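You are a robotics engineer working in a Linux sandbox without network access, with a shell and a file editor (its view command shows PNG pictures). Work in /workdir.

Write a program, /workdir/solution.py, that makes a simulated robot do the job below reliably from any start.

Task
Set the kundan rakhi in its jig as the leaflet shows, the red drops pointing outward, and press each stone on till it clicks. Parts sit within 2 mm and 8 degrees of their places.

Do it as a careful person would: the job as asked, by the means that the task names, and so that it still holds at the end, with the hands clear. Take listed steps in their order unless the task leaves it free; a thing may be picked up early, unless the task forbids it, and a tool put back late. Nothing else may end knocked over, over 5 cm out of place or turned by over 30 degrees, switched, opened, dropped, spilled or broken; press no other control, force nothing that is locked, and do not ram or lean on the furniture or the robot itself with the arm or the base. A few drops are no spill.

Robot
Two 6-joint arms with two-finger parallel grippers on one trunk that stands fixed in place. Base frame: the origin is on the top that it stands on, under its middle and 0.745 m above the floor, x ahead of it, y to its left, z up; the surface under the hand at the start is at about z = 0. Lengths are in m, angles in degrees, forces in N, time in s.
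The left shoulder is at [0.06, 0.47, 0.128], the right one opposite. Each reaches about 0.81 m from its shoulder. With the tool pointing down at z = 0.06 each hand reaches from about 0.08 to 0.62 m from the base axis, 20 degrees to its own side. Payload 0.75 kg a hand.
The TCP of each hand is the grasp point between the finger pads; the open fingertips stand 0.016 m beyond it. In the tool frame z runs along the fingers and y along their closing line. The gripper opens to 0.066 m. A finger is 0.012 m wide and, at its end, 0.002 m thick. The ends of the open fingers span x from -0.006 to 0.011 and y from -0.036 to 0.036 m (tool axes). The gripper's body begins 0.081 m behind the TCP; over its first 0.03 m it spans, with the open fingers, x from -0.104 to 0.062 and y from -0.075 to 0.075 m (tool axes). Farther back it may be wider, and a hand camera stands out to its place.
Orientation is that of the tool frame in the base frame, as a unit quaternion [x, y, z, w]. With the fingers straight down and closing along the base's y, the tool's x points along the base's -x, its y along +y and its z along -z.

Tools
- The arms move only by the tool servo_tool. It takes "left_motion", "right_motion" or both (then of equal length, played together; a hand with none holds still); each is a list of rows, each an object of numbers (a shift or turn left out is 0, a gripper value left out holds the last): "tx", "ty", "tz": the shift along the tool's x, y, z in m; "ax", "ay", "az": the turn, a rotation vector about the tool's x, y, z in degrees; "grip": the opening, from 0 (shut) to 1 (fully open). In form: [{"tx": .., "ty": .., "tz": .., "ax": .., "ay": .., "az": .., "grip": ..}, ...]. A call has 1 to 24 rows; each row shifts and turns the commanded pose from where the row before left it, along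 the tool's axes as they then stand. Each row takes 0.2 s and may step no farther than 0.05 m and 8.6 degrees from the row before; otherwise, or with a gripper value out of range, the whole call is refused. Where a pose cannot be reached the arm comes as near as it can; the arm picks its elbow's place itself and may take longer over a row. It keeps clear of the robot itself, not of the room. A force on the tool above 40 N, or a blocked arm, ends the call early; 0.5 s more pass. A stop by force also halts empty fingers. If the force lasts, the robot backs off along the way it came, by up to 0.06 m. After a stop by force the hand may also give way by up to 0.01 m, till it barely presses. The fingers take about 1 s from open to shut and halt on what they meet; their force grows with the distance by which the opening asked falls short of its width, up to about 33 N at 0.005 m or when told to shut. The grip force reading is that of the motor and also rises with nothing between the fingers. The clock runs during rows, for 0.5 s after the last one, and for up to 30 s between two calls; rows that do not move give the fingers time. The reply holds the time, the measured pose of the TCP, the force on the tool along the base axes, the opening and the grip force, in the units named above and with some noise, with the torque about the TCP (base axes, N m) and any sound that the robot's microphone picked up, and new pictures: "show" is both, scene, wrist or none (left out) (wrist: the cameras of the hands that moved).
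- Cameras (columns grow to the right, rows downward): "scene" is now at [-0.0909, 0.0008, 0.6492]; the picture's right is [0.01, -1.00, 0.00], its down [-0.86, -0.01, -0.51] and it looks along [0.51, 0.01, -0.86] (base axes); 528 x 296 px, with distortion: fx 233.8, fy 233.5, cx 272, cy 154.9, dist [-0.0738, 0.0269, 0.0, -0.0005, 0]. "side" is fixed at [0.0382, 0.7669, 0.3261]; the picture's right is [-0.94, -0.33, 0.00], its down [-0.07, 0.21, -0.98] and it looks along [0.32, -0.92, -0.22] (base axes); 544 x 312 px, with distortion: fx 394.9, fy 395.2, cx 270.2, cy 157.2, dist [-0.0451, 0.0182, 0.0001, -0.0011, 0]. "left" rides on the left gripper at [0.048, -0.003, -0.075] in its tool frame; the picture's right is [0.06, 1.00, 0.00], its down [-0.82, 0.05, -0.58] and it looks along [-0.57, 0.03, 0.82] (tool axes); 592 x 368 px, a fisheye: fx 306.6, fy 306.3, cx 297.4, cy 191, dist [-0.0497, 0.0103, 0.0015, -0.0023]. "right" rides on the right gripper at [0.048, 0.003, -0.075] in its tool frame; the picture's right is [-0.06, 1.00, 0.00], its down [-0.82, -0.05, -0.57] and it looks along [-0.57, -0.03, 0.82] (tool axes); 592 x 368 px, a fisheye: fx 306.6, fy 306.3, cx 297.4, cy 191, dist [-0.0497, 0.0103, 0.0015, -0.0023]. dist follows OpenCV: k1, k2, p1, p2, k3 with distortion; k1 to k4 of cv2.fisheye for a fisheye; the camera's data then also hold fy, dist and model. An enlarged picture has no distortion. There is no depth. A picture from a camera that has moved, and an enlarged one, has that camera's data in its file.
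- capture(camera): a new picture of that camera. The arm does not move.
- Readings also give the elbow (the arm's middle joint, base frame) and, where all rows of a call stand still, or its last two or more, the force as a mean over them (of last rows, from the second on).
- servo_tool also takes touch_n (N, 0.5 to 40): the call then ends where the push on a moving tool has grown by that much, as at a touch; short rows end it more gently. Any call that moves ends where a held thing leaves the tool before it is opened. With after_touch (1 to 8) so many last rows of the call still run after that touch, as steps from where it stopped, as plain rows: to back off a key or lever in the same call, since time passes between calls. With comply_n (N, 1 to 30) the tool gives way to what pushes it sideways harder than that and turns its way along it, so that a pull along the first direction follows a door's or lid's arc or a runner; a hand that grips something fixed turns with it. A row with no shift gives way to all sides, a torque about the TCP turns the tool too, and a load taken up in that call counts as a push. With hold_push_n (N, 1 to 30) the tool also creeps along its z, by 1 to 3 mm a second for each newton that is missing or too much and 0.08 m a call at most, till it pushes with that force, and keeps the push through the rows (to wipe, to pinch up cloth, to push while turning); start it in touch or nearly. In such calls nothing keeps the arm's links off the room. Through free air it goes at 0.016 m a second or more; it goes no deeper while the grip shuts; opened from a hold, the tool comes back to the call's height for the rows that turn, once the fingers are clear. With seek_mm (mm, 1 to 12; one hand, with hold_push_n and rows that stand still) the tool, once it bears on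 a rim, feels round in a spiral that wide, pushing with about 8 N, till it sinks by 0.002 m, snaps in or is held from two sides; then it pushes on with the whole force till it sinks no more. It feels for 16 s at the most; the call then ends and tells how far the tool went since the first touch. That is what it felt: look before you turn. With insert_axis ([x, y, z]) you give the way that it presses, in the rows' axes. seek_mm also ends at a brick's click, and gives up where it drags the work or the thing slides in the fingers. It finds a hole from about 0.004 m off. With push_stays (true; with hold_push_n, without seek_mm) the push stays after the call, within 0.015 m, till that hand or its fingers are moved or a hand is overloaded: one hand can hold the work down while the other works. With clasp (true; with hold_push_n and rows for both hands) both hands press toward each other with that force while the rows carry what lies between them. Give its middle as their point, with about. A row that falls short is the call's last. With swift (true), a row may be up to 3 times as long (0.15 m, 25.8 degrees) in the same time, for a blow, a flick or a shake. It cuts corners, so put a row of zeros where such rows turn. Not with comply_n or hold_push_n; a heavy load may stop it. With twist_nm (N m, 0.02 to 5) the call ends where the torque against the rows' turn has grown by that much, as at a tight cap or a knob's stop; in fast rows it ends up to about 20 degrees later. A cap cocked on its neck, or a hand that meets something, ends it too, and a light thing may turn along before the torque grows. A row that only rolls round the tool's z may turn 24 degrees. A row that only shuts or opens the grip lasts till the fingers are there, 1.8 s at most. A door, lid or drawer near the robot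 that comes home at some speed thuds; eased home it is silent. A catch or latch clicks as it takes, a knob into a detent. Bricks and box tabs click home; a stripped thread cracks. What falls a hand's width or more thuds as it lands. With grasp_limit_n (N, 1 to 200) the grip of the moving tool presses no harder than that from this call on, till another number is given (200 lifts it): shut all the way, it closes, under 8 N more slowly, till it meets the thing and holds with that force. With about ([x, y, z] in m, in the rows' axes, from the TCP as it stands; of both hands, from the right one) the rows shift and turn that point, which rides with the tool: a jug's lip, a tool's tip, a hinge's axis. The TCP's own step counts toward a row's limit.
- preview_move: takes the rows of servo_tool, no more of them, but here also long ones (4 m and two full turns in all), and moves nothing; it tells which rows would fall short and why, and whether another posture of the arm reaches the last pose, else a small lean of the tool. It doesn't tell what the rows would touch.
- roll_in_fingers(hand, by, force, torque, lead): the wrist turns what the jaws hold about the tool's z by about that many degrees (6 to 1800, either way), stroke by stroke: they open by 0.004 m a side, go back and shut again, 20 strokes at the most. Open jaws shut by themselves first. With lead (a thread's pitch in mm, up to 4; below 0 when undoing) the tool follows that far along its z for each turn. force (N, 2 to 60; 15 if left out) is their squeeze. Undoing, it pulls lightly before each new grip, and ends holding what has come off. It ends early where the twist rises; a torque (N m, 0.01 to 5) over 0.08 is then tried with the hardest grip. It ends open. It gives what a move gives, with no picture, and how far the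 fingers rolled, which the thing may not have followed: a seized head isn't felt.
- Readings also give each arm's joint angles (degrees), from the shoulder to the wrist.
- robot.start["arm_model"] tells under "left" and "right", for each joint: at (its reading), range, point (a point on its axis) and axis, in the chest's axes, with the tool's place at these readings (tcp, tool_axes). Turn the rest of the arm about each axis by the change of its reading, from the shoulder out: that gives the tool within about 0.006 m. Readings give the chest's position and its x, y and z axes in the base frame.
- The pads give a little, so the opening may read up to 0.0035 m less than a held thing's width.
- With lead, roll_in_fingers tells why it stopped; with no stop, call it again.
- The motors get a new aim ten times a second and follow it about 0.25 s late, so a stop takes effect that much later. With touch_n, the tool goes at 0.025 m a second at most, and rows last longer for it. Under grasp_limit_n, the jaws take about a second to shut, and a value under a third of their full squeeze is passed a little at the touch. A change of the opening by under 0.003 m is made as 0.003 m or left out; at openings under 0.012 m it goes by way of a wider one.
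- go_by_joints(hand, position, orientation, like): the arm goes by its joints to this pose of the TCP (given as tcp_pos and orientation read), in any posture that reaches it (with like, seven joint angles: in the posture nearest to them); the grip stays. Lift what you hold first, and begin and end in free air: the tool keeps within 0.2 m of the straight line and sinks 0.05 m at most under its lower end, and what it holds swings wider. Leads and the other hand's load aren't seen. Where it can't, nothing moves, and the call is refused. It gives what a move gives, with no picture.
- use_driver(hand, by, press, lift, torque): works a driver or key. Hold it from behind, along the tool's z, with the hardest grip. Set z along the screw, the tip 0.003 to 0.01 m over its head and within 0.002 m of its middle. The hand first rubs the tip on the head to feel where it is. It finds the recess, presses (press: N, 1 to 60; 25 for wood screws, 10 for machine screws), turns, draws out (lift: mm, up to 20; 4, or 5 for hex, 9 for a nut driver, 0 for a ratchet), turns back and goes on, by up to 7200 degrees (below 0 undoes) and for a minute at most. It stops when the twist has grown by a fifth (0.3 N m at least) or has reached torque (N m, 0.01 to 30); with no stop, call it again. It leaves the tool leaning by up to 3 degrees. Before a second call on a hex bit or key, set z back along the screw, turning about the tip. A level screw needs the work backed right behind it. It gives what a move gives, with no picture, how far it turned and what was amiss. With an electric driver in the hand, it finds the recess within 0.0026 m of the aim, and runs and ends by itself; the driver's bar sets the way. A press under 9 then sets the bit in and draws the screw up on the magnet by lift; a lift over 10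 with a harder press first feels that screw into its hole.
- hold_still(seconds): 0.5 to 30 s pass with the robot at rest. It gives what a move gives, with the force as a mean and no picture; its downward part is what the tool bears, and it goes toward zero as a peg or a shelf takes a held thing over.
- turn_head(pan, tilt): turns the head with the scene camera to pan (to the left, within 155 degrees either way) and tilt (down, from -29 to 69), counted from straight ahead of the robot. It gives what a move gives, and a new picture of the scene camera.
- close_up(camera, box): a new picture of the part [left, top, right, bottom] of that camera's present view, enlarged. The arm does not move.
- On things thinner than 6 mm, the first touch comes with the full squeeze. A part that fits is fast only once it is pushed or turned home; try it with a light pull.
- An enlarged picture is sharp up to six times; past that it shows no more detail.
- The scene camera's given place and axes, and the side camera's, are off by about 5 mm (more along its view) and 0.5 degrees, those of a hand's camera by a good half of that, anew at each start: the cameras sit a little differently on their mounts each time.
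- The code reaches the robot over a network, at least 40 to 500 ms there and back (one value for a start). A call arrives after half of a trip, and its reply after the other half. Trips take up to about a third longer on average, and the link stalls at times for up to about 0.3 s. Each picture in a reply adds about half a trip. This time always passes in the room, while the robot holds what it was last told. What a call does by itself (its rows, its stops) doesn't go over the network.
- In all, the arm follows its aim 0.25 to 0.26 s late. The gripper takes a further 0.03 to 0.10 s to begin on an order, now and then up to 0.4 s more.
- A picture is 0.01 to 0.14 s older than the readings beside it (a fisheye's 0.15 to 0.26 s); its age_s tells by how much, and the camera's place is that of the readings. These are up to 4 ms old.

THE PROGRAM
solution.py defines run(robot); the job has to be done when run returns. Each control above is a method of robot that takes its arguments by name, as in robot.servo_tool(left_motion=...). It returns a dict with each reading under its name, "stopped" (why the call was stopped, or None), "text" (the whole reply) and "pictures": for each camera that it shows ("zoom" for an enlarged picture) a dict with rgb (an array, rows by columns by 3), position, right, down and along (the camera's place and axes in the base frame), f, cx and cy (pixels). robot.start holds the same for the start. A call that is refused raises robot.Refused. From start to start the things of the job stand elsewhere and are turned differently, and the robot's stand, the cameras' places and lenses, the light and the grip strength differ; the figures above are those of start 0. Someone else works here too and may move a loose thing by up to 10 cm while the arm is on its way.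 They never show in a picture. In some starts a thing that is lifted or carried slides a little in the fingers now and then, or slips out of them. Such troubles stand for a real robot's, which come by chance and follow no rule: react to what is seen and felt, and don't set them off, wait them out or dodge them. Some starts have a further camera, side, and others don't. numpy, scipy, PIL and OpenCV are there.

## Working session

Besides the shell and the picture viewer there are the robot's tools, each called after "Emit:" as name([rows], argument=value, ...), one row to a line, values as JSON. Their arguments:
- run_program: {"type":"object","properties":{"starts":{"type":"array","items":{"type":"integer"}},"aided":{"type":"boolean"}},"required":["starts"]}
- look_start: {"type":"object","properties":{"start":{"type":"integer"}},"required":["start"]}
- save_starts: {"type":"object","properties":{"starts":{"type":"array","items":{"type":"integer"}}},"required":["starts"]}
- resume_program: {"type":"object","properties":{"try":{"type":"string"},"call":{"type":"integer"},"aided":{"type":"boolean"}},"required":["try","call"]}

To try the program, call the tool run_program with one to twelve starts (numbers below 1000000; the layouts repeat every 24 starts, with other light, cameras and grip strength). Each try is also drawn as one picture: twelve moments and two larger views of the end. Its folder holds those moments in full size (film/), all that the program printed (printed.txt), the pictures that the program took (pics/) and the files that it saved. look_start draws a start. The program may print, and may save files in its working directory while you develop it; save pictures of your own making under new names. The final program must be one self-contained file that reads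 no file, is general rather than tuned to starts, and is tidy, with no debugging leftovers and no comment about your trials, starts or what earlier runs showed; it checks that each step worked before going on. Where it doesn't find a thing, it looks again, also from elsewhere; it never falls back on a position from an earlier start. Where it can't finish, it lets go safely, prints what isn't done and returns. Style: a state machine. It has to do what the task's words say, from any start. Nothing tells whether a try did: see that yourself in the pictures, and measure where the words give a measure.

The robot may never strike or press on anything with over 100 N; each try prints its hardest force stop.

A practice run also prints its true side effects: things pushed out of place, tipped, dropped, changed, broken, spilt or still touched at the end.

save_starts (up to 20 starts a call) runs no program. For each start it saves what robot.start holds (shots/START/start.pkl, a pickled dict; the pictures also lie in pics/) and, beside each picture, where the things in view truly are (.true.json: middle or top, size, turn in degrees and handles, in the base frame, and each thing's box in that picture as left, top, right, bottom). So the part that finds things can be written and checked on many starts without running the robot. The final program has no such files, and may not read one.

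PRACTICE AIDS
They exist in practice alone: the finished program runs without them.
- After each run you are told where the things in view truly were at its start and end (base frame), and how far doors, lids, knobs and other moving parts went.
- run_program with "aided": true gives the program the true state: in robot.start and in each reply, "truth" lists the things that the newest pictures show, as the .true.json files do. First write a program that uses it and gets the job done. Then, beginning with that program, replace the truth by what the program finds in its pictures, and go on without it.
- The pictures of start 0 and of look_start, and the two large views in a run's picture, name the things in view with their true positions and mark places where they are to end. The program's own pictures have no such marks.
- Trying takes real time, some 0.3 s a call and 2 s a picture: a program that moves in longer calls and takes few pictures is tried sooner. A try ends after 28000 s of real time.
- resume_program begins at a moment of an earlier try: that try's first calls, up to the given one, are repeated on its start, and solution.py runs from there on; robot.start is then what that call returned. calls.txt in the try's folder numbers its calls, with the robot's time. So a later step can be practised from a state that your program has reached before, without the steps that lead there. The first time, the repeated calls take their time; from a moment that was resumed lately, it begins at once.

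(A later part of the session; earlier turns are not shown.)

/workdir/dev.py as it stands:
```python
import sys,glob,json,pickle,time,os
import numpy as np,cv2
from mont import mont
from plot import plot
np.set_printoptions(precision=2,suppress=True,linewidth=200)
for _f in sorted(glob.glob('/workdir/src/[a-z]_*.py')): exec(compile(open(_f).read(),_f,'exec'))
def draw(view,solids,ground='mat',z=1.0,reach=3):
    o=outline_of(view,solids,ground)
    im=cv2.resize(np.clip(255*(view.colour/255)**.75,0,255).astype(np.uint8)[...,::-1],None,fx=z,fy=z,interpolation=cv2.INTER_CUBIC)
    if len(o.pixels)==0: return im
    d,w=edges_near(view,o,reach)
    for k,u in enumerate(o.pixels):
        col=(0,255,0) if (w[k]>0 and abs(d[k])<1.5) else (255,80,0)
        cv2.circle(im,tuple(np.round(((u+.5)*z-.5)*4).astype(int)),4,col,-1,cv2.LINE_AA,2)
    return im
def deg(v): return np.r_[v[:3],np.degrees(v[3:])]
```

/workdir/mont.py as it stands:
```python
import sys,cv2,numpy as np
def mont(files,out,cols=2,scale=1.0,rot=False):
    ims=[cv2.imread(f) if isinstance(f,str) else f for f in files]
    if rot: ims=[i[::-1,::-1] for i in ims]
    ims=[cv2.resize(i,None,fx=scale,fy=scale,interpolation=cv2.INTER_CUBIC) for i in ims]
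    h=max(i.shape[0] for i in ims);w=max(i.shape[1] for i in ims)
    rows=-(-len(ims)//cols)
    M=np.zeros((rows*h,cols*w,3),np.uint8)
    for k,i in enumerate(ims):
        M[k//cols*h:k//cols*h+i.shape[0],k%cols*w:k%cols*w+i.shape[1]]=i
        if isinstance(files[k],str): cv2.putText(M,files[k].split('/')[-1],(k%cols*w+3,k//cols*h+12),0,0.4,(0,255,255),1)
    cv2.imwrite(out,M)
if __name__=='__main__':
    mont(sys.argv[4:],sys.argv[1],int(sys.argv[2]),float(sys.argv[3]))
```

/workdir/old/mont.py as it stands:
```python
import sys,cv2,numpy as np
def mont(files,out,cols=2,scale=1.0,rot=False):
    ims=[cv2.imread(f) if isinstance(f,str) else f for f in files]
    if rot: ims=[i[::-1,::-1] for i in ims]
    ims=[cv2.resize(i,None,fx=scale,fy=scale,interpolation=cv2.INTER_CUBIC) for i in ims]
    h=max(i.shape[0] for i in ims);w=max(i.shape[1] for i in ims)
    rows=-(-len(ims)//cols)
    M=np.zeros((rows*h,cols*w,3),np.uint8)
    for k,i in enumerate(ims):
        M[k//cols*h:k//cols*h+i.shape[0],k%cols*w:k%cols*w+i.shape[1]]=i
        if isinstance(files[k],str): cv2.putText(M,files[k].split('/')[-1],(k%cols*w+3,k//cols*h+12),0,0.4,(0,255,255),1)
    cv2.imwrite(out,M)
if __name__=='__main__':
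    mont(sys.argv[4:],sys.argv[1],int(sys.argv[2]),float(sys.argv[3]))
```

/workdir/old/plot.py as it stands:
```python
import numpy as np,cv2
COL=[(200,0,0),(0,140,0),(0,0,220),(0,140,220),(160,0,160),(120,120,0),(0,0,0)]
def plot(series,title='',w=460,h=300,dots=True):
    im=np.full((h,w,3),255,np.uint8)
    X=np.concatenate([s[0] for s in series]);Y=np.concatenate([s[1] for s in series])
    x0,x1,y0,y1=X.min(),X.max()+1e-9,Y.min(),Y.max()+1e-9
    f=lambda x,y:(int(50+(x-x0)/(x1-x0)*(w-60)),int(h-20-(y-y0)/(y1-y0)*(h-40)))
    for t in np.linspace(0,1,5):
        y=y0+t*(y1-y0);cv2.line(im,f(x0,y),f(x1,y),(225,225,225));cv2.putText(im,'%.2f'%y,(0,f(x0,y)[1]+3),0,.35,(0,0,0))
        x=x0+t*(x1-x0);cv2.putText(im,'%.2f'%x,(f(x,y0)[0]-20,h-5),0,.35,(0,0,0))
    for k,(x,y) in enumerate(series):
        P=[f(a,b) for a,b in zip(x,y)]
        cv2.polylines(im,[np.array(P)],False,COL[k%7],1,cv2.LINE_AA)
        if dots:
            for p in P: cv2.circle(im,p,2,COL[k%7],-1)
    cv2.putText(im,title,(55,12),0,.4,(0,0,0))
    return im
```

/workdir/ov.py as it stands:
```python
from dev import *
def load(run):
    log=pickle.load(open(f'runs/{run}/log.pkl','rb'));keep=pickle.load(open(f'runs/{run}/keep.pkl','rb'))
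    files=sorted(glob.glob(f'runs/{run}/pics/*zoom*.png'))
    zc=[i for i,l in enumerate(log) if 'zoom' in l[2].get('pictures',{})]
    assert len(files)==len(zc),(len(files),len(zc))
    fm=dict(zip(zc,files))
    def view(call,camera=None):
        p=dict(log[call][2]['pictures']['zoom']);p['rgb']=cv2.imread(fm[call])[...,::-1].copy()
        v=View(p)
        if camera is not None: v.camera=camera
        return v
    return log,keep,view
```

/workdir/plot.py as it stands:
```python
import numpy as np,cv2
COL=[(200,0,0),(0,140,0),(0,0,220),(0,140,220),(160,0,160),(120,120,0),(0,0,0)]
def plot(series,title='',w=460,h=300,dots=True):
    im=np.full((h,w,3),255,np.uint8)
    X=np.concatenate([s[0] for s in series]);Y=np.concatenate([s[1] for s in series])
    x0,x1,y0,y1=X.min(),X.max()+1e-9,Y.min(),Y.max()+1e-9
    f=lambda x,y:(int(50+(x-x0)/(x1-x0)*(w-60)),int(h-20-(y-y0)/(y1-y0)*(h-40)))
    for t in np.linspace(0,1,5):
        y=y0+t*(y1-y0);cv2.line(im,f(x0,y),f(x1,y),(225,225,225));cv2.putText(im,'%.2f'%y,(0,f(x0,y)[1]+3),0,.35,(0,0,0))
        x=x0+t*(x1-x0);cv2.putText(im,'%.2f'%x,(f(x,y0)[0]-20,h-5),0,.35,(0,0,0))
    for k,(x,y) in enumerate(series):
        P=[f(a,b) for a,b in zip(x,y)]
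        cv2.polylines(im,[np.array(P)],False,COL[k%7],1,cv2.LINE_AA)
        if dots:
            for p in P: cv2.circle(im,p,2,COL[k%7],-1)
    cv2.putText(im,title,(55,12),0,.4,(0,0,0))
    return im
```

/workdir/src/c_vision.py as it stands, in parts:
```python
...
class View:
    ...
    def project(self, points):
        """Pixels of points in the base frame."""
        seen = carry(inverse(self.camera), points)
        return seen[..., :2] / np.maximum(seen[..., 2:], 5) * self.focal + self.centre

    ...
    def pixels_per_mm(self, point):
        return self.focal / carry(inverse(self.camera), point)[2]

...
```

Emit:
run_program(starts=[2,4,8,10,11,19,20,27,37,46], aided=true)

```text
start 2: the program ran to its end; ended at 7 s after 7 calls; force stops 0; side effects: none; picture: runs/014_start2/film.png
truly, at the start (base frame, m): crystal border middle [0.385, 0.195, 0.023], turned -90.0 degrees; ball chain border middle [0.303, 0.27, 0.023], turned -90.0 degrees; ruby border middle [0.385, 0.27, 0.023], turned -90.0 degrees; centre tile middle [0.315, 0.197, 0.022], turned -90.0 degrees; drop stone middle [0.408, -0.045, 0.024], turned 0.0 degrees; drop stone middle [0.408, -0.125, 0.024], turned 0.0 degrees; drop stone middle [0.364, -0.085, 0.024], turned 0.0 degrees; drop stone middle [0.32, -0.165, 0.024], turned 0.0 degrees; round stone middle [0.405, -0.085, 0.024], turned -90.0 degrees; round stone middle [0.361, -0.165, 0.024], turned -90.0 degrees; round stone middle [0.317, -0.045, 0.024], turned -90.0 degrees; round stone middle [0.317, -0.125, 0.024], turned -90.0 degrees; round stone middle [0.361, -0.125, 0.024], turned -90.0 degrees; rakhi backing middle [0.298, 0.065, 0.034], turned -90.0 degrees; rakhi tie middle [0.255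, 0.169, 0.014]; rakhi board middle [0.323, 0.065, 0.014], turned -90.0 degrees
truly, at the end (base frame, m): crystal border middle [0.385, 0.195, 0.023], turned -90.0 degrees; ball chain border middle [0.303, 0.27, 0.023], turned -90.0 degrees; ruby border middle [0.385, 0.27, 0.023], turned -90.0 degrees; centre tile middle [0.315, 0.197, 0.022], turned -90.0 degrees; drop stone middle [0.408, -0.045, 0.024], turned 0.0 degrees; drop stone middle [0.408, -0.125, 0.024], turned 0.0 degrees; drop stone middle [0.364, -0.085, 0.024], turned 0.0 degrees; drop stone middle [0.32, -0.165, 0.024], turned 0.0 degrees; round stone middle [0.405, -0.085, 0.024], turned -90.0 degrees; round stone middle [0.361, -0.165, 0.024], turned -90.0 degrees; round stone middle [0.317, -0.045, 0.024], turned -90.0 degrees; round stone middle [0.317, -0.125, 0.024], turned -90.0 degrees; round stone middle [0.361, -0.125, 0.024], turned -90.0 degrees; orange t-shirt middle [0.321, 0.505, 0.032], its own corners (two of the hem, then the upper outer ends) [[0.242, 0.5, 0.001], [0.314, 0.508, 0.001], [0.37, 0.406, 0.001], [0.266, 0.581, 0.001]], the middle of its top edge [0.405, 0.482, 0.005], 20% lying open; rakhi tie middle [0.255, 0.169, 0.014]; rakhi backing middle [0.298, 0.065, 0.034], turned -90.0 degrees

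start 4: the program ran to its end; ended at 8 s after 7 calls; force stops 0; side effects: none; picture: runs/014_start4/film.png
truly, at the start (base frame, m): crystal border middle [0.335, -0.005, 0.023], turned -90.0 degrees; ball chain border middle [0.253, 0.07, 0.023], turned -90.0 degrees; ruby border middle [0.335, 0.07, 0.023], turned -90.0 degrees; centre tile middle [0.265, -0.003, 0.022], turned -90.0 degrees; drop stone middle [0.358, -0.245, 0.024], turned 0.0 degrees; drop stone middle [0.358, -0.325, 0.024], turned 0.0 degrees; drop stone middle [0.314, -0.285, 0.024], turned 0.0 degrees; drop stone middle [0.27, -0.365, 0.024], turned 0.0 degrees; round stone middle [0.355, -0.285, 0.024], turned -90.0 degrees; round stone middle [0.311, -0.365, 0.024], turned -90.0 degrees; round stone middle [0.267, -0.245, 0.024], turned -90.0 degrees; round stone middle [0.267, -0.325, 0.024], turned -90.0 degrees; round stone middle [0.311, -0.325, 0.024], turned -90.0 degrees; rakhi tie middle [0.208, -0.237, 0.014]; rakhi backing middle [0.248, -0.135, 0.034], turned -90.0 degrees; orange t-shirt middle [0.271, 0.304, 0.032], its own corners (two of the hem, then the upper outer ends) [[0.192, 0.3, 0.001], [0.264, 0.308, 0.001], [0.32, 0.206, 0.001], [0.216, 0.381, 0.001]], the middle of its top edge [0.355, 0.282, 0.005], 20% lying open
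truly, at the end (base frame, m): crystal border middle [0.335, -0.005, 0.023], turned -90.0 degrees; ball chain border middle [0.253, 0.07, 0.023], turned -90.0 degrees; ruby border middle [0.335, 0.07, 0.023], turned -90.0 degrees; centre tile middle [0.265, -0.003, 0.022], turned -90.0 degrees; drop stone middle [0.358, -0.245, 0.024], turned 0.0 degrees; drop stone middle [0.358, -0.325, 0.024], turned 0.0 degrees; drop stone middle [0.314, -0.285, 0.024], turned 0.0 degrees; drop stone middle [0.27, -0.365, 0.024], turned 0.0 degrees; round stone middle [0.355, -0.285, 0.024], turned -90.0 degrees; round stone middle [0.311, -0.365, 0.024], turned -90.0 degrees; round stone middle [0.267, -0.245, 0.024], turned -90.0 degrees; round stone middle [0.267, -0.325, 0.024], turned -90.0 degrees; round stone middle [0.311, -0.325, 0.024], turned -90.0 degrees; orange t-shirt middle [0.271, 0.304, 0.032], its own corners (two of the hem, then the upper outer ends) [[0.192, 0.3, 0.001], [0.264, 0.308, 0.001], [0.32, 0.206, 0.001], [0.216, 0.381, 0.001]], the middle of its top edge [0.355, 0.282, 0.005], 20% lying open; rakhi tie middle [0.208, -0.237, 0.014]; rakhi backing middle [0.248, -0.135, 0.034], turned -90.0 degrees

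start 8: the program ran to its end; ended at 5 s after 7 calls; force stops 0; side effects: none; picture: runs/014_start8/film.png
truly, at the start (base frame, m): crystal border middle [0.435, -0.005, 0.023], turned -90.0 degrees; ball chain border middle [0.353, 0.07, 0.023], turned -90.0 degrees; ruby border middle [0.435, 0.07, 0.023], turned -90.0 degrees; centre tile middle [0.365, -0.003, 0.022], turned -90.0 degrees; drop stone middle [0.458, -0.325, 0.024], turned 0.0 degrees; drop stone middle [0.414, -0.285, 0.024], turned 0.0 degrees; drop stone middle [0.37, -0.365, 0.024], turned 0.0 degrees; round stone middle [0.455, -0.285, 0.024], turned -90.0 degrees; round stone middle [0.411, -0.365, 0.024], turned -90.0 degrees; round stone middle [0.367, -0.245, 0.024], turned -90.0 degrees; round stone middle [0.367, -0.325, 0.024], turned -90.0 degrees; round stone middle [0.411, -0.325, 0.024], turned -90.0 degrees; orange t-shirt middle [0.371, 0.305, 0.032], its own corners (two of the hem, then the upper outer ends) [[0.292, 0.3, 0.001], [0.364, 0.308, 0.001], [0.42, 0.206, 0.001], [0.316, 0.381, 0.001]], the middle of its top edge [0.455, 0.282, 0.005], 20% lying open; rakhi tie middle [0.308, -0.237, 0.014]; rakhi backing middle [0.348, -0.135, 0.034], turned -90.0 degrees; rakhi board middle [0.373, -0.135, 0.014], turned -90.0 degrees
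truly, at the end (base frame, m): crystal border middle [0.435, -0.005, 0.023], turned -90.0 degrees; ball chain border middle [0.353, 0.07, 0.023], turned -90.0 degrees; ruby border middle [0.435, 0.07, 0.023], turned -90.0 degrees; centre tile middle [0.365, -0.003, 0.022], turned -90.0 degrees; drop stone middle [0.458, -0.245, 0.024], turned 0.0 degrees; drop stone middle [0.458, -0.325, 0.024], turned 0.0 degrees; drop stone middle [0.414, -0.285, 0.024], turned 0.0 degrees; drop stone middle [0.37, -0.365, 0.024], turned 0.0 degrees; round stone middle [0.455, -0.285, 0.024], turned -90.0 degrees; round stone middle [0.411, -0.365, 0.024], turned -90.0 degrees; round stone middle [0.367, -0.245, 0.024], turned -90.0 degrees; round stone middle [0.367, -0.325, 0.024], turned -90.0 degrees; round stone middle [0.411, -0.325, 0.024], turned -90.0 degrees; orange t-shirt middle [0.371, 0.305, 0.032], its own corners (two of the hem, then the upper outer ends) [[0.292, 0.3, 0.001], [0.364, 0.308, 0.001], [0.42, 0.206, 0.001], [0.316, 0.381, 0.001]], the middle of its top edge [0.455, 0.282, 0.005], 20% lying open; rakhi tie middle [0.308, -0.237, 0.014]; rakhi backing middle [0.348, -0.135, 0.034], turned -90.0 degrees

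start 10: the program ran to its end; ended at 8 s after 7 calls; force stops 0; side effects: none; picture: runs/014_start10/film.png
truly, at the start (base frame, m): crystal border middle [0.435, 0.145, 0.023], turned -90.0 degrees; ball chain border middle [0.353, 0.22, 0.023], turned -90.0 degrees; ruby border middle [0.435, 0.22, 0.023], turned -90.0 degrees; centre tile middle [0.365, 0.147, 0.022], turned -90.0 degrees; drop stone middle [0.458, -0.095, 0.024], turned 0.0 degrees; drop stone middle [0.458, -0.175, 0.024], turned 0.0 degrees; drop stone middle [0.414, -0.135, 0.024], turned 0.0 degrees; drop stone middle [0.37, -0.215, 0.024], turned 0.0 degrees; round stone middle [0.455, -0.135, 0.024], turned -90.0 degrees; round stone middle [0.411, -0.215, 0.024], turned -90.0 degrees; round stone middle [0.367, -0.095, 0.024], turned -90.0 degrees; round stone middle [0.367, -0.175, 0.024], turned -90.0 degrees; round stone middle [0.411, -0.175, 0.024], turned -90.0 degrees; rakhi tie middle [0.305, 0.119, 0.014]; rakhi backing middle [0.348, 0.015, 0.034], turned -90.0 degrees; rakhi board middle [0.373, 0.015, 0.014], turned -90.0 degrees
truly, at the end (base frame, m): crystal border middle [0.435, 0.145, 0.023], turned -90.0 degrees; ball chain border middle [0.353, 0.22, 0.023], turned -90.0 degrees; ruby border middle [0.435, 0.22, 0.023], turned -90.0 degrees; centre tile middle [0.365, 0.147, 0.022], turned -90.0 degrees; drop stone middle [0.458, -0.095, 0.024], turned 0.0 degrees; drop stone middle [0.458, -0.175, 0.024], turned 0.0 degrees; drop stone middle [0.414, -0.135, 0.024], turned 0.0 degrees; drop stone middle [0.37, -0.215, 0.024], turned 0.0 degrees; round stone middle [0.455, -0.135, 0.024], turned -90.0 degrees; round stone middle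 [0.411, -0.215, 0.024], turned -90.0 degrees; round stone middle [0.367, -0.095, 0.024], turned -90.0 degrees; round stone middle [0.367, -0.175, 0.024], turned -90.0 degrees; round stone middle [0.411, -0.175, 0.024], turned -90.0 degrees; orange t-shirt middle [0.371, 0.454, 0.032], its own corners (two of the hem, then the upper outer ends) [[0.292, 0.45, 0.001], [0.364, 0.458, 0.001], [0.42, 0.356, 0.001], [0.316, 0.531, 0.001]], the middle of its top edge [0.455, 0.432, 0.005], 20% lying open; rakhi tie middle [0.305, 0.119, 0.014]; rakhi tie middle [0.308, -0.088, 0.014]

start 11: the program ran to its end; ended at 10 s after 7 calls; force stops 0; side effects: none; picture: runs/014_start11/film.png
truly, at the start (base frame, m): crystal border middle [0.435, 0.095, 0.023], turned -90.0 degrees; ball chain border middle [0.353, 0.17, 0.023], turned -90.0 degrees; ruby border middle [0.435, 0.17, 0.023], turned -90.0 degrees; centre tile middle [0.365, 0.097, 0.022], turned -90.0 degrees; drop stone middle [0.458, -0.145, 0.024], turned 0.0 degrees; drop stone middle [0.458, -0.225, 0.024], turned 0.0 degrees; drop stone middle [0.414, -0.185, 0.024], turned 0.0 degrees; drop stone middle [0.37, -0.265, 0.024], turned 0.0 degrees; round stone middle [0.455, -0.185, 0.024], turned -90.0 degrees; round stone middle [0.411, -0.265, 0.024], turned -90.0 degrees; round stone middle [0.367, -0.145, 0.024], turned -90.0 degrees; round stone middle [0.367, -0.225, 0.024], turned -90.0 degrees; round stone middle [0.411, -0.225, 0.024], turned -90.0 degrees; rakhi backing middle [0.348, -0.035, 0.034], turned -90.0 degrees; rakhi tie middle [0.305, 0.069, 0.014]; rakhi board middle [0.373, -0.035, 0.014], turned -90.0 degrees
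truly, at the end (base frame, m): crystal border middle [0.435, 0.095, 0.023], turned -90.0 degrees; ball chain border middle [0.353, 0.17, 0.023], turned -90.0 degrees; ruby border middle [0.435, 0.17, 0.023], turned -90.0 degrees; centre tile middle [0.365, 0.097, 0.022], turned -90.0 degrees; drop stone middle [0.458, -0.145, 0.024], turned 0.0 degrees; drop stone middle [0.458, -0.225, 0.024], turned 0.0 degrees; drop stone middle [0.414, -0.185, 0.024], turned 0.0 degrees; drop stone middle [0.37, -0.265, 0.024], turned 0.0 degrees; round stone middle [0.455, -0.185, 0.024], turned -90.0 degrees; round stone middle [0.411, -0.265, 0.024], turned -90.0 degrees; round stone middle [0.367, -0.145, 0.024], turned -90.0 degrees; round stone middle [0.367, -0.225, 0.024], turned -90.0 degrees; round stone middle [0.411, -0.225, 0.024], turned -90.0 degrees; orange t-shirt middle [0.371, 0.404, 0.032], its own corners (two of the hem, then the upper outer ends) [[0.292, 0.4, 0.001], [0.364, 0.408, 0.001], [0.42, 0.306, 0.001], [0.316, 0.481, 0.001]], the middle of its top edge [0.455, 0.382, 0.005], 20% lying open; rakhi tie middle [0.308, -0.138, 0.014]

start 19: the program ran to its end; ended at 11 s after 7 calls; force stops 0; side effects: none; picture: runs/014_start19/film.png
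truly, at the start (base frame, m): crystal border middle [0.385, 0.045, 0.023], turned -90.0 degrees; ball chain border middle [0.303, 0.12, 0.023], turned -90.0 degrees; ruby border middle [0.385, 0.12, 0.023], turned -90.0 degrees; centre tile middle [0.315, 0.047, 0.022], turned -90.0 degrees; drop stone middle [0.408, -0.195, 0.024], turned 0.0 degrees; drop stone middle [0.408, -0.275, 0.024], turned 0.0 degrees; drop stone middle [0.364, -0.235, 0.024], turned 0.0 degrees; drop stone middle [0.32, -0.315, 0.024], turned 0.0 degrees; round stone middle [0.361, -0.315, 0.024], turned -90.0 degrees; round stone middle [0.317, -0.195, 0.024], turned -90.0 degrees; round stone middle [0.317, -0.275, 0.024], turned -90.0 degrees; round stone middle [0.361, -0.275, 0.024], turned -90.0 degrees; rakhi tie middle [0.255, 0.019, 0.014]; rakhi backing middle [0.298, -0.085, 0.034], turned -90.0 degrees; rakhi board middle [0.323, -0.085, 0.014], turned -90.0 degrees; rakhi tie middle [0.258, -0.188, 0.014]
truly, at the end (base frame, m): crystal border middle [0.385, 0.045, 0.023], turned -90.0 degrees; ball chain border middle [0.303, 0.12, 0.023], turned -90.0 degrees; ruby border middle [0.385, 0.12, 0.023], turned -90.0 degrees; centre tile middle [0.315, 0.047, 0.022], turned -90.0 degrees; drop stone middle [0.408, -0.195, 0.024], turned 0.0 degrees; drop stone middle [0.408, -0.275, 0.024], turned 0.0 degrees; drop stone middle [0.364, -0.235, 0.024], turned 0.0 degrees; drop stone middle [0.32, -0.315, 0.024], turned 0.0 degrees; round stone middle [0.405, -0.235, 0.024], turned -90.0 degrees; round stone middle [0.361, -0.315, 0.024], turned -90.0 degrees; round stone middle [0.317, -0.195, 0.024], turned -90.0 degrees; round stone middle [0.317, -0.275, 0.024],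 turned -90.0 degrees; round stone middle [0.361, -0.275, 0.024], turned -90.0 degrees; orange t-shirt middle [0.321, 0.354, 0.032], its own corners (two of the hem, then the upper outer ends) [[0.242, 0.35, 0.001], [0.314, 0.358, 0.001], [0.37, 0.256, 0.001], [0.266, 0.431, 0.001]], the middle of its top edge [0.405, 0.332, 0.005], 20% lying open; rakhi tie middle [0.258, -0.188, 0.014]; rakhi backing middle [0.298, -0.085, 0.034], turned -90.0 degrees

start 20: the program ran to its end; ended at 7 s after 7 calls; force stops 0; side effects: none; picture: runs/014_start20/film.png
truly, at the start (base frame, m): crystal border middle [0.385, -0.005, 0.023], turned -90.0 degrees; ball chain border middle [0.303, 0.07, 0.023], turned -90.0 degrees; ruby border middle [0.385, 0.07, 0.023], turned -90.0 degrees; centre tile middle [0.315, -0.003, 0.022], turned -90.0 degrees; drop stone middle [0.408, -0.245, 0.024], turned 0.0 degrees; drop stone middle [0.408, -0.325, 0.024], turned 0.0 degrees; drop stone middle [0.364, -0.285, 0.024], turned 0.0 degrees; drop stone middle [0.32, -0.365, 0.024], turned 0.0 degrees; round stone middle [0.405, -0.285, 0.024], turned -90.0 degrees; round stone middle [0.361, -0.365, 0.024], turned -90.0 degrees; round stone middle [0.317, -0.245, 0.024], turned -90.0 degrees; round stone middle [0.317, -0.325, 0.024], turned -90.0 degrees; round stone middle [0.361, -0.325, 0.024], turned -90.0 degrees; orange t-shirt middle [0.321, 0.305, 0.032], its own corners (two of the hem, then the upper outer ends) [[0.242, 0.3, 0.001], [0.314, 0.308, 0.001], [0.37, 0.206, 0.001], [0.266, 0.381, 0.001]], the middle of its top edge [0.405, 0.282, 0.005], 20% lying open; rakhi tie middle [0.258, -0.237, 0.014]; rakhi backing middle [0.298,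 -0.135, 0.034], turned -90.0 degrees
truly, at the end (base frame, m): crystal border middle [0.385, -0.005, 0.023], turned -90.0 degrees; ball chain border middle [0.303, 0.07, 0.023], turned -90.0 degrees; ruby border middle [0.385, 0.07, 0.023], turned -90.0 degrees; centre tile middle [0.315, -0.003, 0.022], turned -90.0 degrees; drop stone middle [0.408, -0.245, 0.024], turned 0.0 degrees; drop stone middle [0.408, -0.325, 0.024], turned 0.0 degrees; drop stone middle [0.364, -0.285, 0.024], turned 0.0 degrees; drop stone middle [0.32, -0.365, 0.024], turned 0.0 degrees; round stone middle [0.405, -0.285, 0.024], turned -90.0 degrees; round stone middle [0.361, -0.365, 0.024], turned -90.0 degrees; round stone middle [0.317, -0.245, 0.024], turned -90.0 degrees; round stone middle [0.317, -0.325, 0.024], turned -90.0 degrees; round stone middle [0.361, -0.325, 0.024], turned -90.0 degrees; orange t-shirt middle [0.321, 0.305, 0.032], its own corners (two of the hem, then the upper outer ends) [[0.242, 0.3, 0.001], [0.314, 0.308, 0.001], [0.37, 0.206, 0.001], [0.266, 0.381, 0.001]], the middle of its top edge [0.405, 0.282, 0.005], 20% lying open; rakhi tie middle [0.258, -0.237, 0.014]; rakhi backing middle [0.298, -0.135, 0.034], turned -90.0 degrees

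start 27: the program ran to its end; ended at 11 s after 7 calls; force stops 0; side effects: none; picture: runs/014_start27/film.png
truly, at the start (base frame, m): crystal border middle [0.385, 0.195, 0.023], turned -90.0 degrees; ball chain border middle [0.303, 0.27, 0.023], turned -90.0 degrees; ruby border middle [0.385, 0.27, 0.023], turned -90.0 degrees; centre tile middle [0.315, 0.197, 0.022], turned -90.0 degrees; drop stone middle [0.408, -0.045, 0.024], turned 0.0 degrees; drop stone middle [0.408, -0.125, 0.024], turned 0.0 degrees; drop stone middle [0.364, -0.085, 0.024], turned 0.0 degrees; drop stone middle [0.32, -0.165, 0.024], turned 0.0 degrees; round stone middle [0.405, -0.085, 0.024], turned -90.0 degrees; round stone middle [0.361, -0.165, 0.024], turned -90.0 degrees; round stone middle [0.317, -0.045, 0.024], turned -90.0 degrees; round stone middle [0.317, -0.125, 0.024], turned -90.0 degrees; round stone middle [0.361, -0.125, 0.024], turned -90.0 degrees; rakhi tie middle [0.258, -0.037, 0.014]; rakhi backing middle [0.298, 0.065, 0.034], turned -90.0 degrees; rakhi tie middle [0.255, 0.169, 0.014]
truly, at the end (base frame, m): crystal border middle [0.385, 0.195, 0.023], turned -90.0 degrees; ball chain border middle [0.303, 0.27, 0.023], turned -90.0 degrees; ruby border middle [0.385, 0.27, 0.023], turned -90.0 degrees; centre tile middle [0.315, 0.197, 0.022], turned -90.0 degrees; drop stone middle [0.408, -0.045, 0.024], turned 0.0 degrees; drop stone middle [0.408, -0.125, 0.024], turned 0.0 degrees; drop stone middle [0.364, -0.085, 0.024], turned 0.0 degrees; drop stone middle [0.32, -0.165, 0.024], turned 0.0 degrees; round stone middle [0.405, -0.085, 0.024], turned -90.0 degrees; round stone middle [0.361, -0.165, 0.024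], turned -90.0 degrees; round stone middle [0.317, -0.045, 0.024], turned -90.0 degrees; round stone middle [0.317, -0.125, 0.024], turned -90.0 degrees; round stone middle [0.361, -0.125, 0.024], turned -90.0 degrees; orange t-shirt middle [0.321, 0.505, 0.032], its own corners (two of the hem, then the upper outer ends) [[0.242, 0.5, 0.001], [0.314, 0.508, 0.001], [0.37, 0.406, 0.001], [0.266, 0.581, 0.001]], the middle of its top edge [0.405, 0.482, 0.005], 20% lying open; rakhi tie middle [0.255, 0.169, 0.014]; rakhi leaflet middle [0.571, 0.125, 0.133], turned -92.0 degrees

start 37: the program ran to its end; ended at 9 s after 7 calls; force stops 0; side effects: none; picture: runs/014_start37/film.png
truly, at the start (base frame, m): crystal border middle [0.435, -0.005, 0.023], turned -90.0 degrees; ball chain border middle [0.353, 0.07, 0.023], turned -90.0 degrees; ruby border middle [0.435, 0.07, 0.023], turned -90.0 degrees; centre tile middle [0.365, -0.003, 0.022], turned -90.0 degrees; drop stone middle [0.458, -0.245, 0.024], turned 0.0 degrees; drop stone middle [0.458, -0.325, 0.024], turned 0.0 degrees; drop stone middle [0.414, -0.285, 0.024], turned 0.0 degrees; drop stone middle [0.37, -0.365, 0.024], turned 0.0 degrees; round stone middle [0.455, -0.285, 0.024], turned -90.0 degrees; round stone middle [0.411, -0.365, 0.024], turned -90.0 degrees; round stone middle [0.367, -0.245, 0.024], turned -90.0 degrees; round stone middle [0.367, -0.325, 0.024], turned -90.0 degrees; round stone middle [0.411, -0.325, 0.024], turned -90.0 degrees; rakhi tie middle [0.305, -0.031, 0.014]; rakhi backing middle [0.348, -0.135, 0.034], turned -90.0 degrees; rakhi board middle [0.373, -0.135, 0.014], turned -90.0 degrees
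truly, at the end (base frame, m): crystal border middle [0.435, -0.005, 0.023], turned -90.0 degrees; ball chain border middle [0.353, 0.07, 0.023], turned -90.0 degrees; ruby border middle [0.435, 0.07, 0.023], turned -90.0 degrees; centre tile middle [0.365, -0.003, 0.022], turned -90.0 degrees; drop stone middle [0.458, -0.245, 0.024], turned 0.0 degrees; drop stone middle [0.458, -0.325, 0.024], turned 0.0 degrees; drop stone middle [0.414, -0.285, 0.024], turned 0.0 degrees; drop stone middle [0.37, -0.365, 0.024], turned 0.0 degrees; round stone middle [0.455, -0.285, 0.024], turned -90.0 degrees; round stone middle [0.411, -0.365, 0.024], turned -90.0 degrees; round stone middle [0.367, -0.245, 0.024], turned -90.0 degrees; round stone middle [0.367, -0.325, 0.024], turned -90.0 degrees; round stone middle [0.411, -0.325, 0.024], turned -90.0 degrees; orange t-shirt middle [0.371, 0.305, 0.032], its own corners (two of the hem, then the upper outer ends) [[0.292, 0.3, 0.001], [0.364, 0.308, 0.001], [0.42, 0.206, 0.001], [0.316, 0.381, 0.001]], the middle of its top edge [0.455, 0.282, 0.005], 20% lying open; rakhi tie middle [0.308, -0.237, 0.014]; rakhi backing middle [0.348, -0.135, 0.034], turned -90.0 degrees

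start 46: the program ran to its end; ended at 5 s after 7 calls; force stops 0; side effects: none; picture: runs/014_start46/film.png
truly, at the start (base frame, m): crystal border middle [0.335, -0.005, 0.023], turned -90.0 degrees; ball chain border middle [0.253, 0.07, 0.023], turned -90.0 degrees; ruby border middle [0.335, 0.07, 0.023], turned -90.0 degrees; centre tile middle [0.265, -0.003, 0.022], turned -90.0 degrees; drop stone middle [0.358, -0.245, 0.024], turned 0.0 degrees; drop stone middle [0.358, -0.325, 0.024], turned 0.0 degrees; drop stone middle [0.314, -0.285, 0.024], turned 0.0 degrees; drop stone middle [0.27, -0.365, 0.024], turned 0.0 degrees; round stone middle [0.355, -0.285, 0.024], turned -90.0 degrees; round stone middle [0.311, -0.365, 0.024], turned -90.0 degrees; round stone middle [0.267, -0.245, 0.024], turned -90.0 degrees; round stone middle [0.267, -0.325, 0.024], turned -90.0 degrees; round stone middle [0.311, -0.325, 0.024], turned -90.0 degrees; rakhi tie middle [0.208, -0.237, 0.014]; orange t-shirt middle [0.271, 0.304, 0.032], its own corners (two of the hem, then the upper outer ends) [[0.192, 0.3, 0.001], [0.264, 0.308, 0.001], [0.32, 0.206, 0.001], [0.216, 0.381, 0.001]], the middle of its top edge [0.355, 0.282, 0.005], 20% lying open; rakhi backing middle [0.248, -0.135, 0.034], turned -90.0 degrees
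truly, at the end (base frame, m): crystal border middle [0.335, -0.005, 0.023], turned -90.0 degrees; ball chain border middle [0.253, 0.07, 0.023], turned -90.0 degrees; ruby border middle [0.335, 0.07, 0.023], turned -90.0 degrees; centre tile middle [0.265, -0.003, 0.022], turned -90.0 degrees; drop stone middle [0.358, -0.245, 0.024], turned 0.0 degrees; drop stone middle [0.358, -0.325, 0.024], turned 0.0 degrees; drop stone middle [0.314, -0.285, 0.024], turned 0.0 degrees; drop stone middle [0.27, -0.365, 0.024], turned 0.0 degrees; round stone middle [0.355, -0.285, 0.024], turned -90.0 degrees; round stone middle [0.311, -0.365, 0.024], turned -90.0 degrees; round stone middle [0.267, -0.245, 0.024], turned -90.0 degrees; round stone middle [0.267, -0.325, 0.024], turned -90.0 degrees; round stone middle [0.311, -0.325, 0.024], turned -90.0 degrees; orange t-shirt middle [0.271, 0.304, 0.032], its own corners (two of the hem, then the upper outer ends) [[0.192, 0.3, 0.001], [0.264, 0.308, 0.001], [0.32, 0.206, 0.001], [0.216, 0.381, 0.001]], the middle of its top edge [0.355, 0.282, 0.005], 20% lying open; rakhi tie middle [0.208, -0.237, 0.014]; rakhi backing middle [0.248, -0.135, 0.034], turned -90.0 degrees
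```

```bash
cd /workdir && cat runs/014_start2/notes.txt; ls runs/014_start2/pics; python3 -c "
from dev import *
fs=[sorted(glob.glob(r+'/pics/*zoom*.png'))[0] for r in sorted(glob.glob('runs/014_*'))]
print([cv2.imread(f).shape for f in fs])
mont(fs,'pics/m.png',3,0.7)
fs=[f for r in sorted(glob.glob('runs/014_*'))[:4] for f in sorted(glob.glob(r+'/pics/*zoom*.png'))[1:]]
mont(fs,'pics/m2.png',3,0.9)
"
```

```text
[5 7s] [141, 99, 239, 197] (296, 528, 3)
[6 7s] [198, 97, 300, 199] (296, 528, 3)
[7 7s] [258, 97, 360, 199] (296, 528, 3)
000_left.json
000_left.png
000_right.json
000_right.png
000_scene.json
000_scene.png
000_side.json
000_side.png
004_scene.json
004_scene.png
005_zoom.json
005_zoom.png
006_zoom.json
006_zoom.png
007_zoom.json
007_zoom.png
008_zoom.json
008_zoom.png
[(296, 528, 3), (296, 528, 3), (296, 528, 3), (296, 528, 3), (296, 528, 3), (296, 528, 3), (296, 528, 3), (296, 528, 3), (296, 528, 3), (296, 528, 3)]
```

View /workdir/pics/m.png

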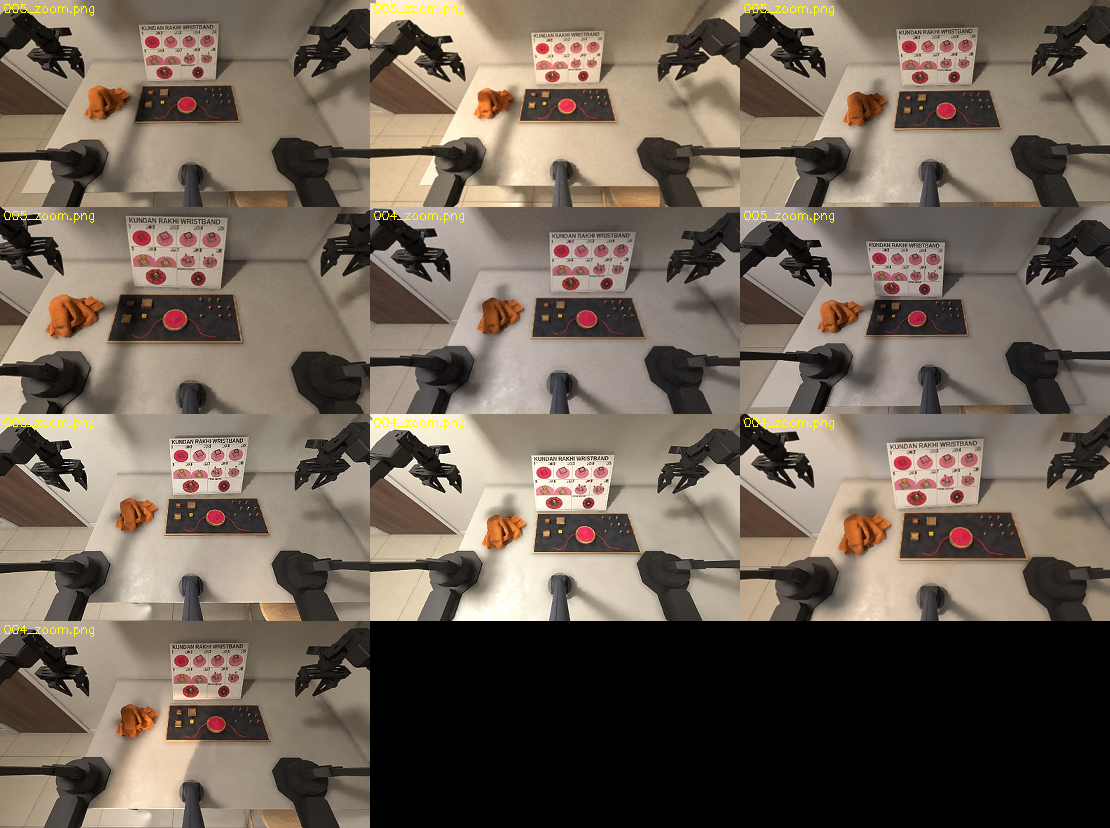

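View /workdir/pics/m2.png

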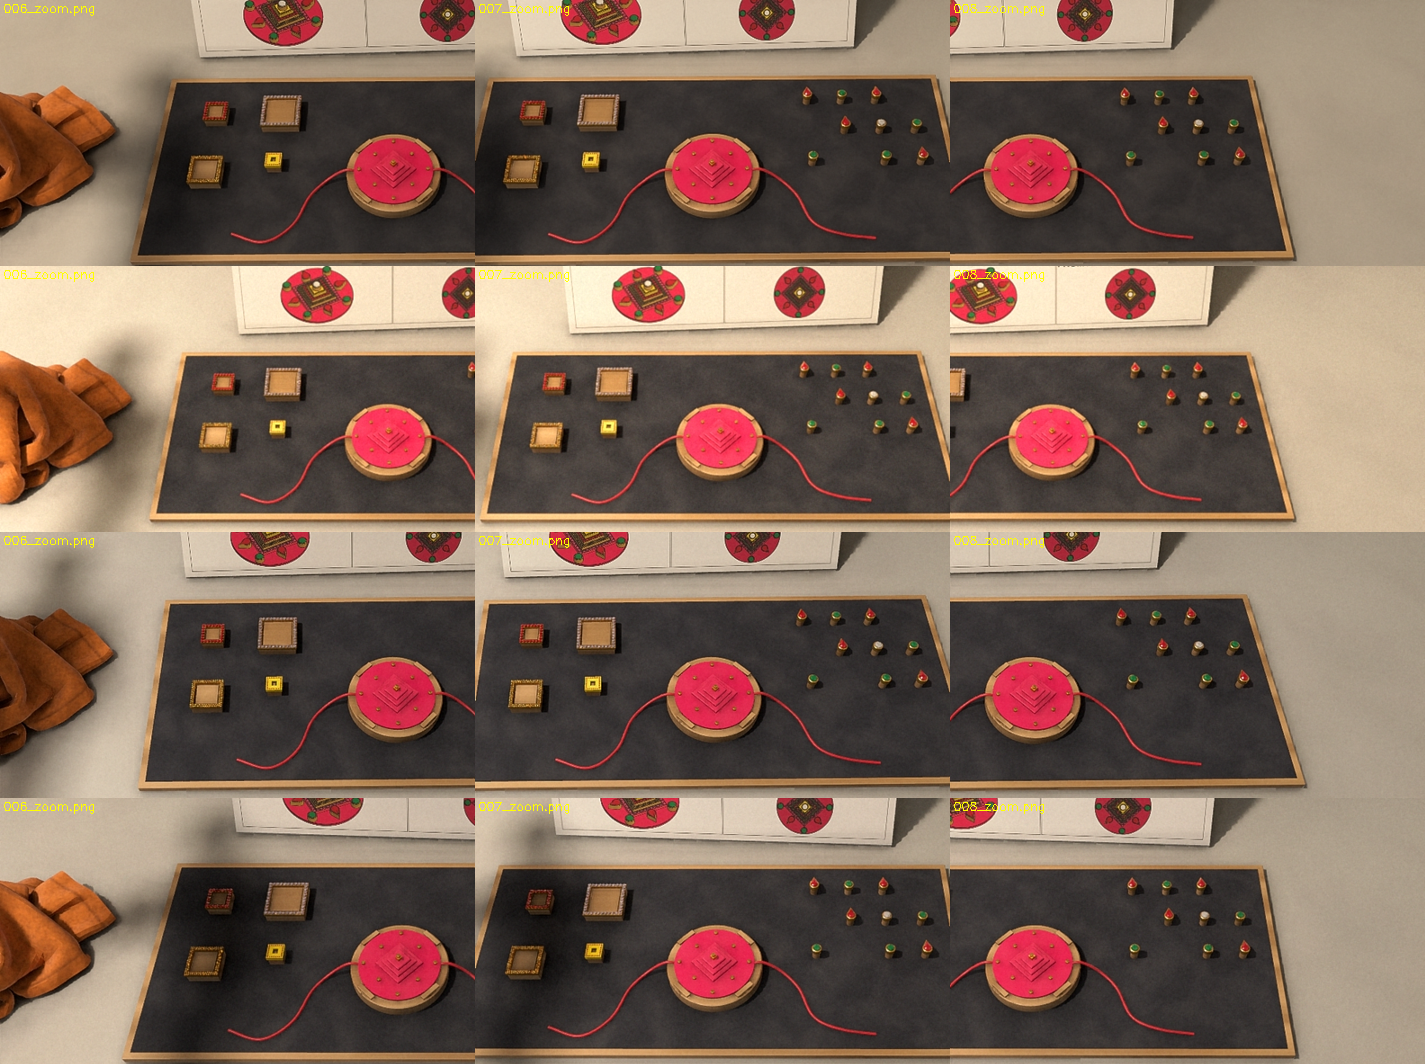

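```bash
cd /workdir && grep -v "^\[.*settle" runs/010_start9/notes.txt | sed -n '/part white/,/seated/p' | cut -c1-200; cat > s1.py <<'EOF'
from ov import *
OFF=dict(crystal=[(87,130)],ruby=[(87,205)],chain=[(5,205)],tile=[(17,132)],white=[(63,-190)],drop=[(107,-110),(107,-190),(63,-150),(19,-230)],green=[(107,-150),(63,-230),(19,-110),(19,-190)])
def ortho(view,mid,hx,hy,z,step=1.):
    x,y=np.meshgrid(np.arange(-hx,hx+.01,step)+mid[0],np.arange(-hy,hy+.01,step)+mid[1],indexing='ij')
    p=view.project(np.dstack([x,y,np.full_like(x,z)])).astype(np.float32)
    return cv2.remap(view.tone,p,None,cv2.INTER_LINEAR),cv2.remap(view.colour,p,None,cv2.INTER_LINEAR)
if __name__=='__main__':
  rows=[];acc={}
  for r in sorted(glob.glob('runs/014_*')):
    log,keep,view=load(r[5:]);B=np.array([t['centre'] for t in log[0][2]['truth'] if t['name']=='rakhi backing'][0])*1e3
    zc=[i for i,l in enumerate(log) if 'zoom' in l[2].get('pictures',{})]
    v=view(zc[2]);t,c=ortho(v,B,70,70,27);m=(t[...,1]-t[...,0]>1.2).astype(np.uint8);m=cv2.morphologyEx(m,cv2.MORPH_OPEN,np.ones((7,7)));i,j=np.nonzero(m);d=np.array([(i.min()+i.max())/2-70,(j.min()+j.max())/2-70])
    print(r,d,v.pixels_per_mm(B))
    ims=[]
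    for k,ps in OFF.items():
        v=view(zc[1] if ps[0][1]>0 else zc[3]);t,c=ortho(v,B[:2]+d+ps[0],30,30,26,.5);ims.append(c[::-1,::-1,::-1].astype(np.uint8))
        t=t-np.median(np.r_[t[-3:].reshape(-1,3),t[:,:3].reshape(-1,3),t[:,-3:].reshape(-1,3)],0);acc.setdefault(k,[]).append(t)
    rows+=ims
  for ch in range(3): rows+=[cv2.cvtColor(np.clip(128+np.mean(a,0)[::-1,::-1,ch]*80,0,255).astype(np.uint8),cv2.COLOR_GRAY2BGR) for a in acc.values()]
  mont(rows[:35]+rows[-21:],'pics/m.png',7,1.2)
  for k,a in acc.items():
    a=np.array(a);h={'crystal':20,'ruby':11,'chain':15.4,'tile':5.5}.get(k,0);i=int(60+2*h)
    print(k,a[:,58:63,i-1:i+2].mean((1,2)).T)
EOF
python3 s1.py
```

```text
[257 299s] part white [-2.81 -5.27 -1.85  0.2  -0.22 -0.5 ] [ 358.19 -180.27   18.15] 0.85 213
[263 304s] part white [ 0.31  0.4  -0.22  0.36 -0.01 -0.31] [ 358.51 -179.87   17.93] 0.77 251
[269 310s] closed {'F': [-4.7, -4.2, 1.4], 'w': 9.2, 'g': 33.1, 'stop': None, 'extra': []}
[270 310s] gripped [-1.47  0.03 -0.49 -0.7  -0.08  0.23] 0.78
[271 311s] lifted {'F': [0.4, 0.5, -5.9], 'w': 9.2, 'g': 32.8, 'stop': None, 'extra': []}
[272 311s] in hand [-1.44  0.02 -0.59 -0.64 -0.07  0.38] 0.8
[276 316s] backing [-0.1   0.16 -0.61 -0.35 -0.09  0.3 ] 0.48 457
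[281 319s] backing [ 0.55 -0.07 -0.12 -0.15  0.06  0.24] 0.55 468
[292 330s]   push 0 [ 0.93  0.85  4.6   0.12 -0.15 -0.42] {'F': [-2.2, -6.6, -0.3], 'w': 9.2, 'g': 32.6, 'stop': None, 'extra': []}
[293 331s]   push 1 [ 0.2   0.49  3.61  0.01 -0.03 -0.3 ] {'F': [1.0, 2.3, 3.7], 'w': 9.2, 'g': 33.2, 'stop': None, 'extra': []}
[294 332s]   push 2 [-0.07  0.17  1.85 -0.33  0.2  -0.31] {'F': [0.6, 0.2, 6.0], 'w': 9.2, 'g': 32.7, 'stop': None, 'extra': []}
[295 333s]   push 3 [-0.37  0.26  0.45 -0.33  0.2  -0.29] {'F': [4.0, 8.5, 10.0], 'w': 9.2, 'g': 32.8, 'stop': None, 'extra': ['heard: snap']}
[296 334s]   push 4 [-0.38  0.26  0.35 -0.33  0.2  -0.29] {'F': [-2.2, -2.6, 9.3], 'w': 9.2, 'g': 33.2, 'stop': None, 'extra': []}
[297 335s]   push 5 [-0.38  0.25  0.35 -0.33  0.2  -0.18] {'F': [3.1, 7.8, 13.6], 'w': 9.2, 'g': 33.5, 'stop': None, 'extra': []}
[298 336s]   push 6 [-0.33  0.28  0.25 -0.33  0.09 -0.41] {'F': [-0.2, 1.1, 13.5], 'w': 9.2, 'g': 33.1, 'stop': None, 'extra': []}
[299 337s]   push 7 [-0.45  0.28  0.14 -0.22  0.09 -0.17] {'F': [-1.4, -1.6, 14.8], 'w': 9.2, 'g': 33.4, 'stop': None, 'extra': []}
[300 338s]   push 8 [-0.5   0.16  0.06 -0.33 -0.03 -0.17] {'F': [-1.4, -0.5, 18.3], 'w': 9.2, 'g': 32.8, 'stop': None, 'extra': []}
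[301 339s]   push 9 [-0.42 -0.03 -0.03 -0.33 -0.26 -0.17] {'F': [-2.3, -3.4, 18.2], 'w': 9.2, 'g': 33.2, 'stop': None, 'extra': []}
[302 341s]   push 10 [-0.68 -0.72 -0.11 -0.56 -0.02 -0.17] {'F': [-0.8, 0.0, 24.0], 'w': 9.2, 'g': 32.3, 'stop': None, 'extra': []}
[303 342s]   push 11 [-0.64 -0.62 -0.41 -0.56 -0.14 -0.06] {'F': [-3.2, -4.6, 25.0], 'w': 9.2, 'g': 33.3, 'stop': None, 'extra': []}
[304 343s]   push 12 [-0.68 -0.72 -0.51 -0.56 -0.02 -0.17] {'F': [-3.0, -4.0, 26.1], 'w': 9.2, 'g': 33.3, 'stop': None, 'extra': []}
[305 344s]   push 13 [-0.79 -0.65 -0.89 -0.68 -0.26 -0.06] {'F': [-4.1, -5.5, 28.8], 'w': 9.2, 'g': 33.4, 'stop': None, 'extra': []}
[306 345s]   push 14 [-0.8  -0.54 -1.39 -0.68 -0.26 -0.17] {'F': [1.4, 4.2, 32.6], 'w': 9.2, 'g': 33.4, 'stop': None, 'extra': []}
[307 346s]   push 15 [-0.91 -0.85 -2.39 -0.67 -0.25 -0.16] {'F': [1.5, 4.0, 33.3], 'w': 9.2, 'g': 32.9, 'stop': None, 'extra': []}
[308 346s] in hand [-1.68 -0.07  1.32 -1.13  1.5   0.29] 0.54
[309 348s]   relaxed [-0.77 -1.11 -1.9  -0.56 -0.37 -0.15] {'F': [-1.8, -5.2, 2.1], 'w': 9.2, 'g': 33.1, 'stop': None, 'extra': []}
[310 349s] opened {'F': [-0.3, -0.8, 2.4], 'w': 15.5, 'g': 0.3, 'stop': None, 'extra': []}
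[313 352s] seated [-1.73 -1.04  3.17  0.02 -1.02 -0.66] 0.68
runs/014_start10 [-3.5  0. ] 1.0401569467186136
runs/014_start11 [-6.5 -7.5] 0.9594801712906155
runs/014_start19 [ 7.5 -2. ] 1.032102136526304
runs/014_start2 [ 4.  -2.5] 1.0436680558531792
runs/014_start20 [1. 2.] 1.0463388788910462
runs/014_start27 [3.5 3.5] 1.0073450321857207
runs/014_start37 [ 6. -4.] 1.0410373734793326
runs/014_start4 [-2.   1.5] 1.0400919151758494
runs/014_start46 [-5.5  0. ] 1.034784602489819
runs/014_start8 [ 6. -7.] 1.0436572109930575
crystal [[0.14 0.09 0.25 0.15 0.11 0.27 0.13 0.14 0.1  0.14]
 [0.19 0.11 0.22 0.19 0.11 0.21 0.09 0.12 0.1  0.1 ]
 [0.69 0.38 0.51 0.89 0.79 0.96 0.68 0.38 0.73 0.51]]
ruby [[0.41 0.03 0.41 0.29 0.22 0.3  0.09 0.06 0.08 0.04]
 [0.73 0.33 0.65 0.5  0.76 0.54 0.59 0.32 0.65 0.45]
 [0.15 0.15 0.07 0.44 0.17 0.51 0.3  0.07 0.22 0.13]]
chain [[0.74 0.36 0.77 0.84 0.67 0.73 0.51 0.32 0.56 0.45]
 [0.31 0.15 0.31 0.37 0.25 0.34 0.15 0.15 0.19 0.18]
 [0.53 0.17 0.19 0.63 0.48 0.61 0.4  0.04 0.46 0.23]]
tile [[1.29 0.79 1.26 1.4  1.22 1.39 1.16 0.79 1.25 1.08]
 [0.13 0.07 0.11 0.15 0.1  0.17 0.21 0.06 0.14 0.17]
 [0.86 0.76 0.83 0.94 0.82 1.12 0.66 0.7  0.74 0.65]]
white [[0.21 0.12 0.35 0.14 0.12 0.19 0.12 0.11 0.09 0.12]
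 [0.07 0.03 0.09 0.04 0.03 0.06 0.03 0.02 0.   0.03]
 [0.98 1.07 0.85 1.12 1.11 0.94 1.18 1.09 1.16 1.16]]
drop [[ 0.27 -0.02  0.32  0.15 -0.    0.3  -0.09 -0.12 -0.14 -0.16]
 [ 0.82  0.86  0.56  0.63  1.06  0.91  1.21  1.05  0.99  1.34]
 [ 0.23  0.33  0.48  0.55  0.27  0.14  0.19  0.2   0.3   0.12]]
green [[ 0.64  0.5   0.58  0.57  0.52  0.61  0.49  0.4   0.39  0.47]
 [-0.39 -0.68 -0.04 -0.41 -0.78 -0.36 -0.82 -0.83 -0.86 -0.84]
 [ 0.16  0.07  0.56  0.42  0.18  0.28  0.21  0.19  0.22  0.08]]
```

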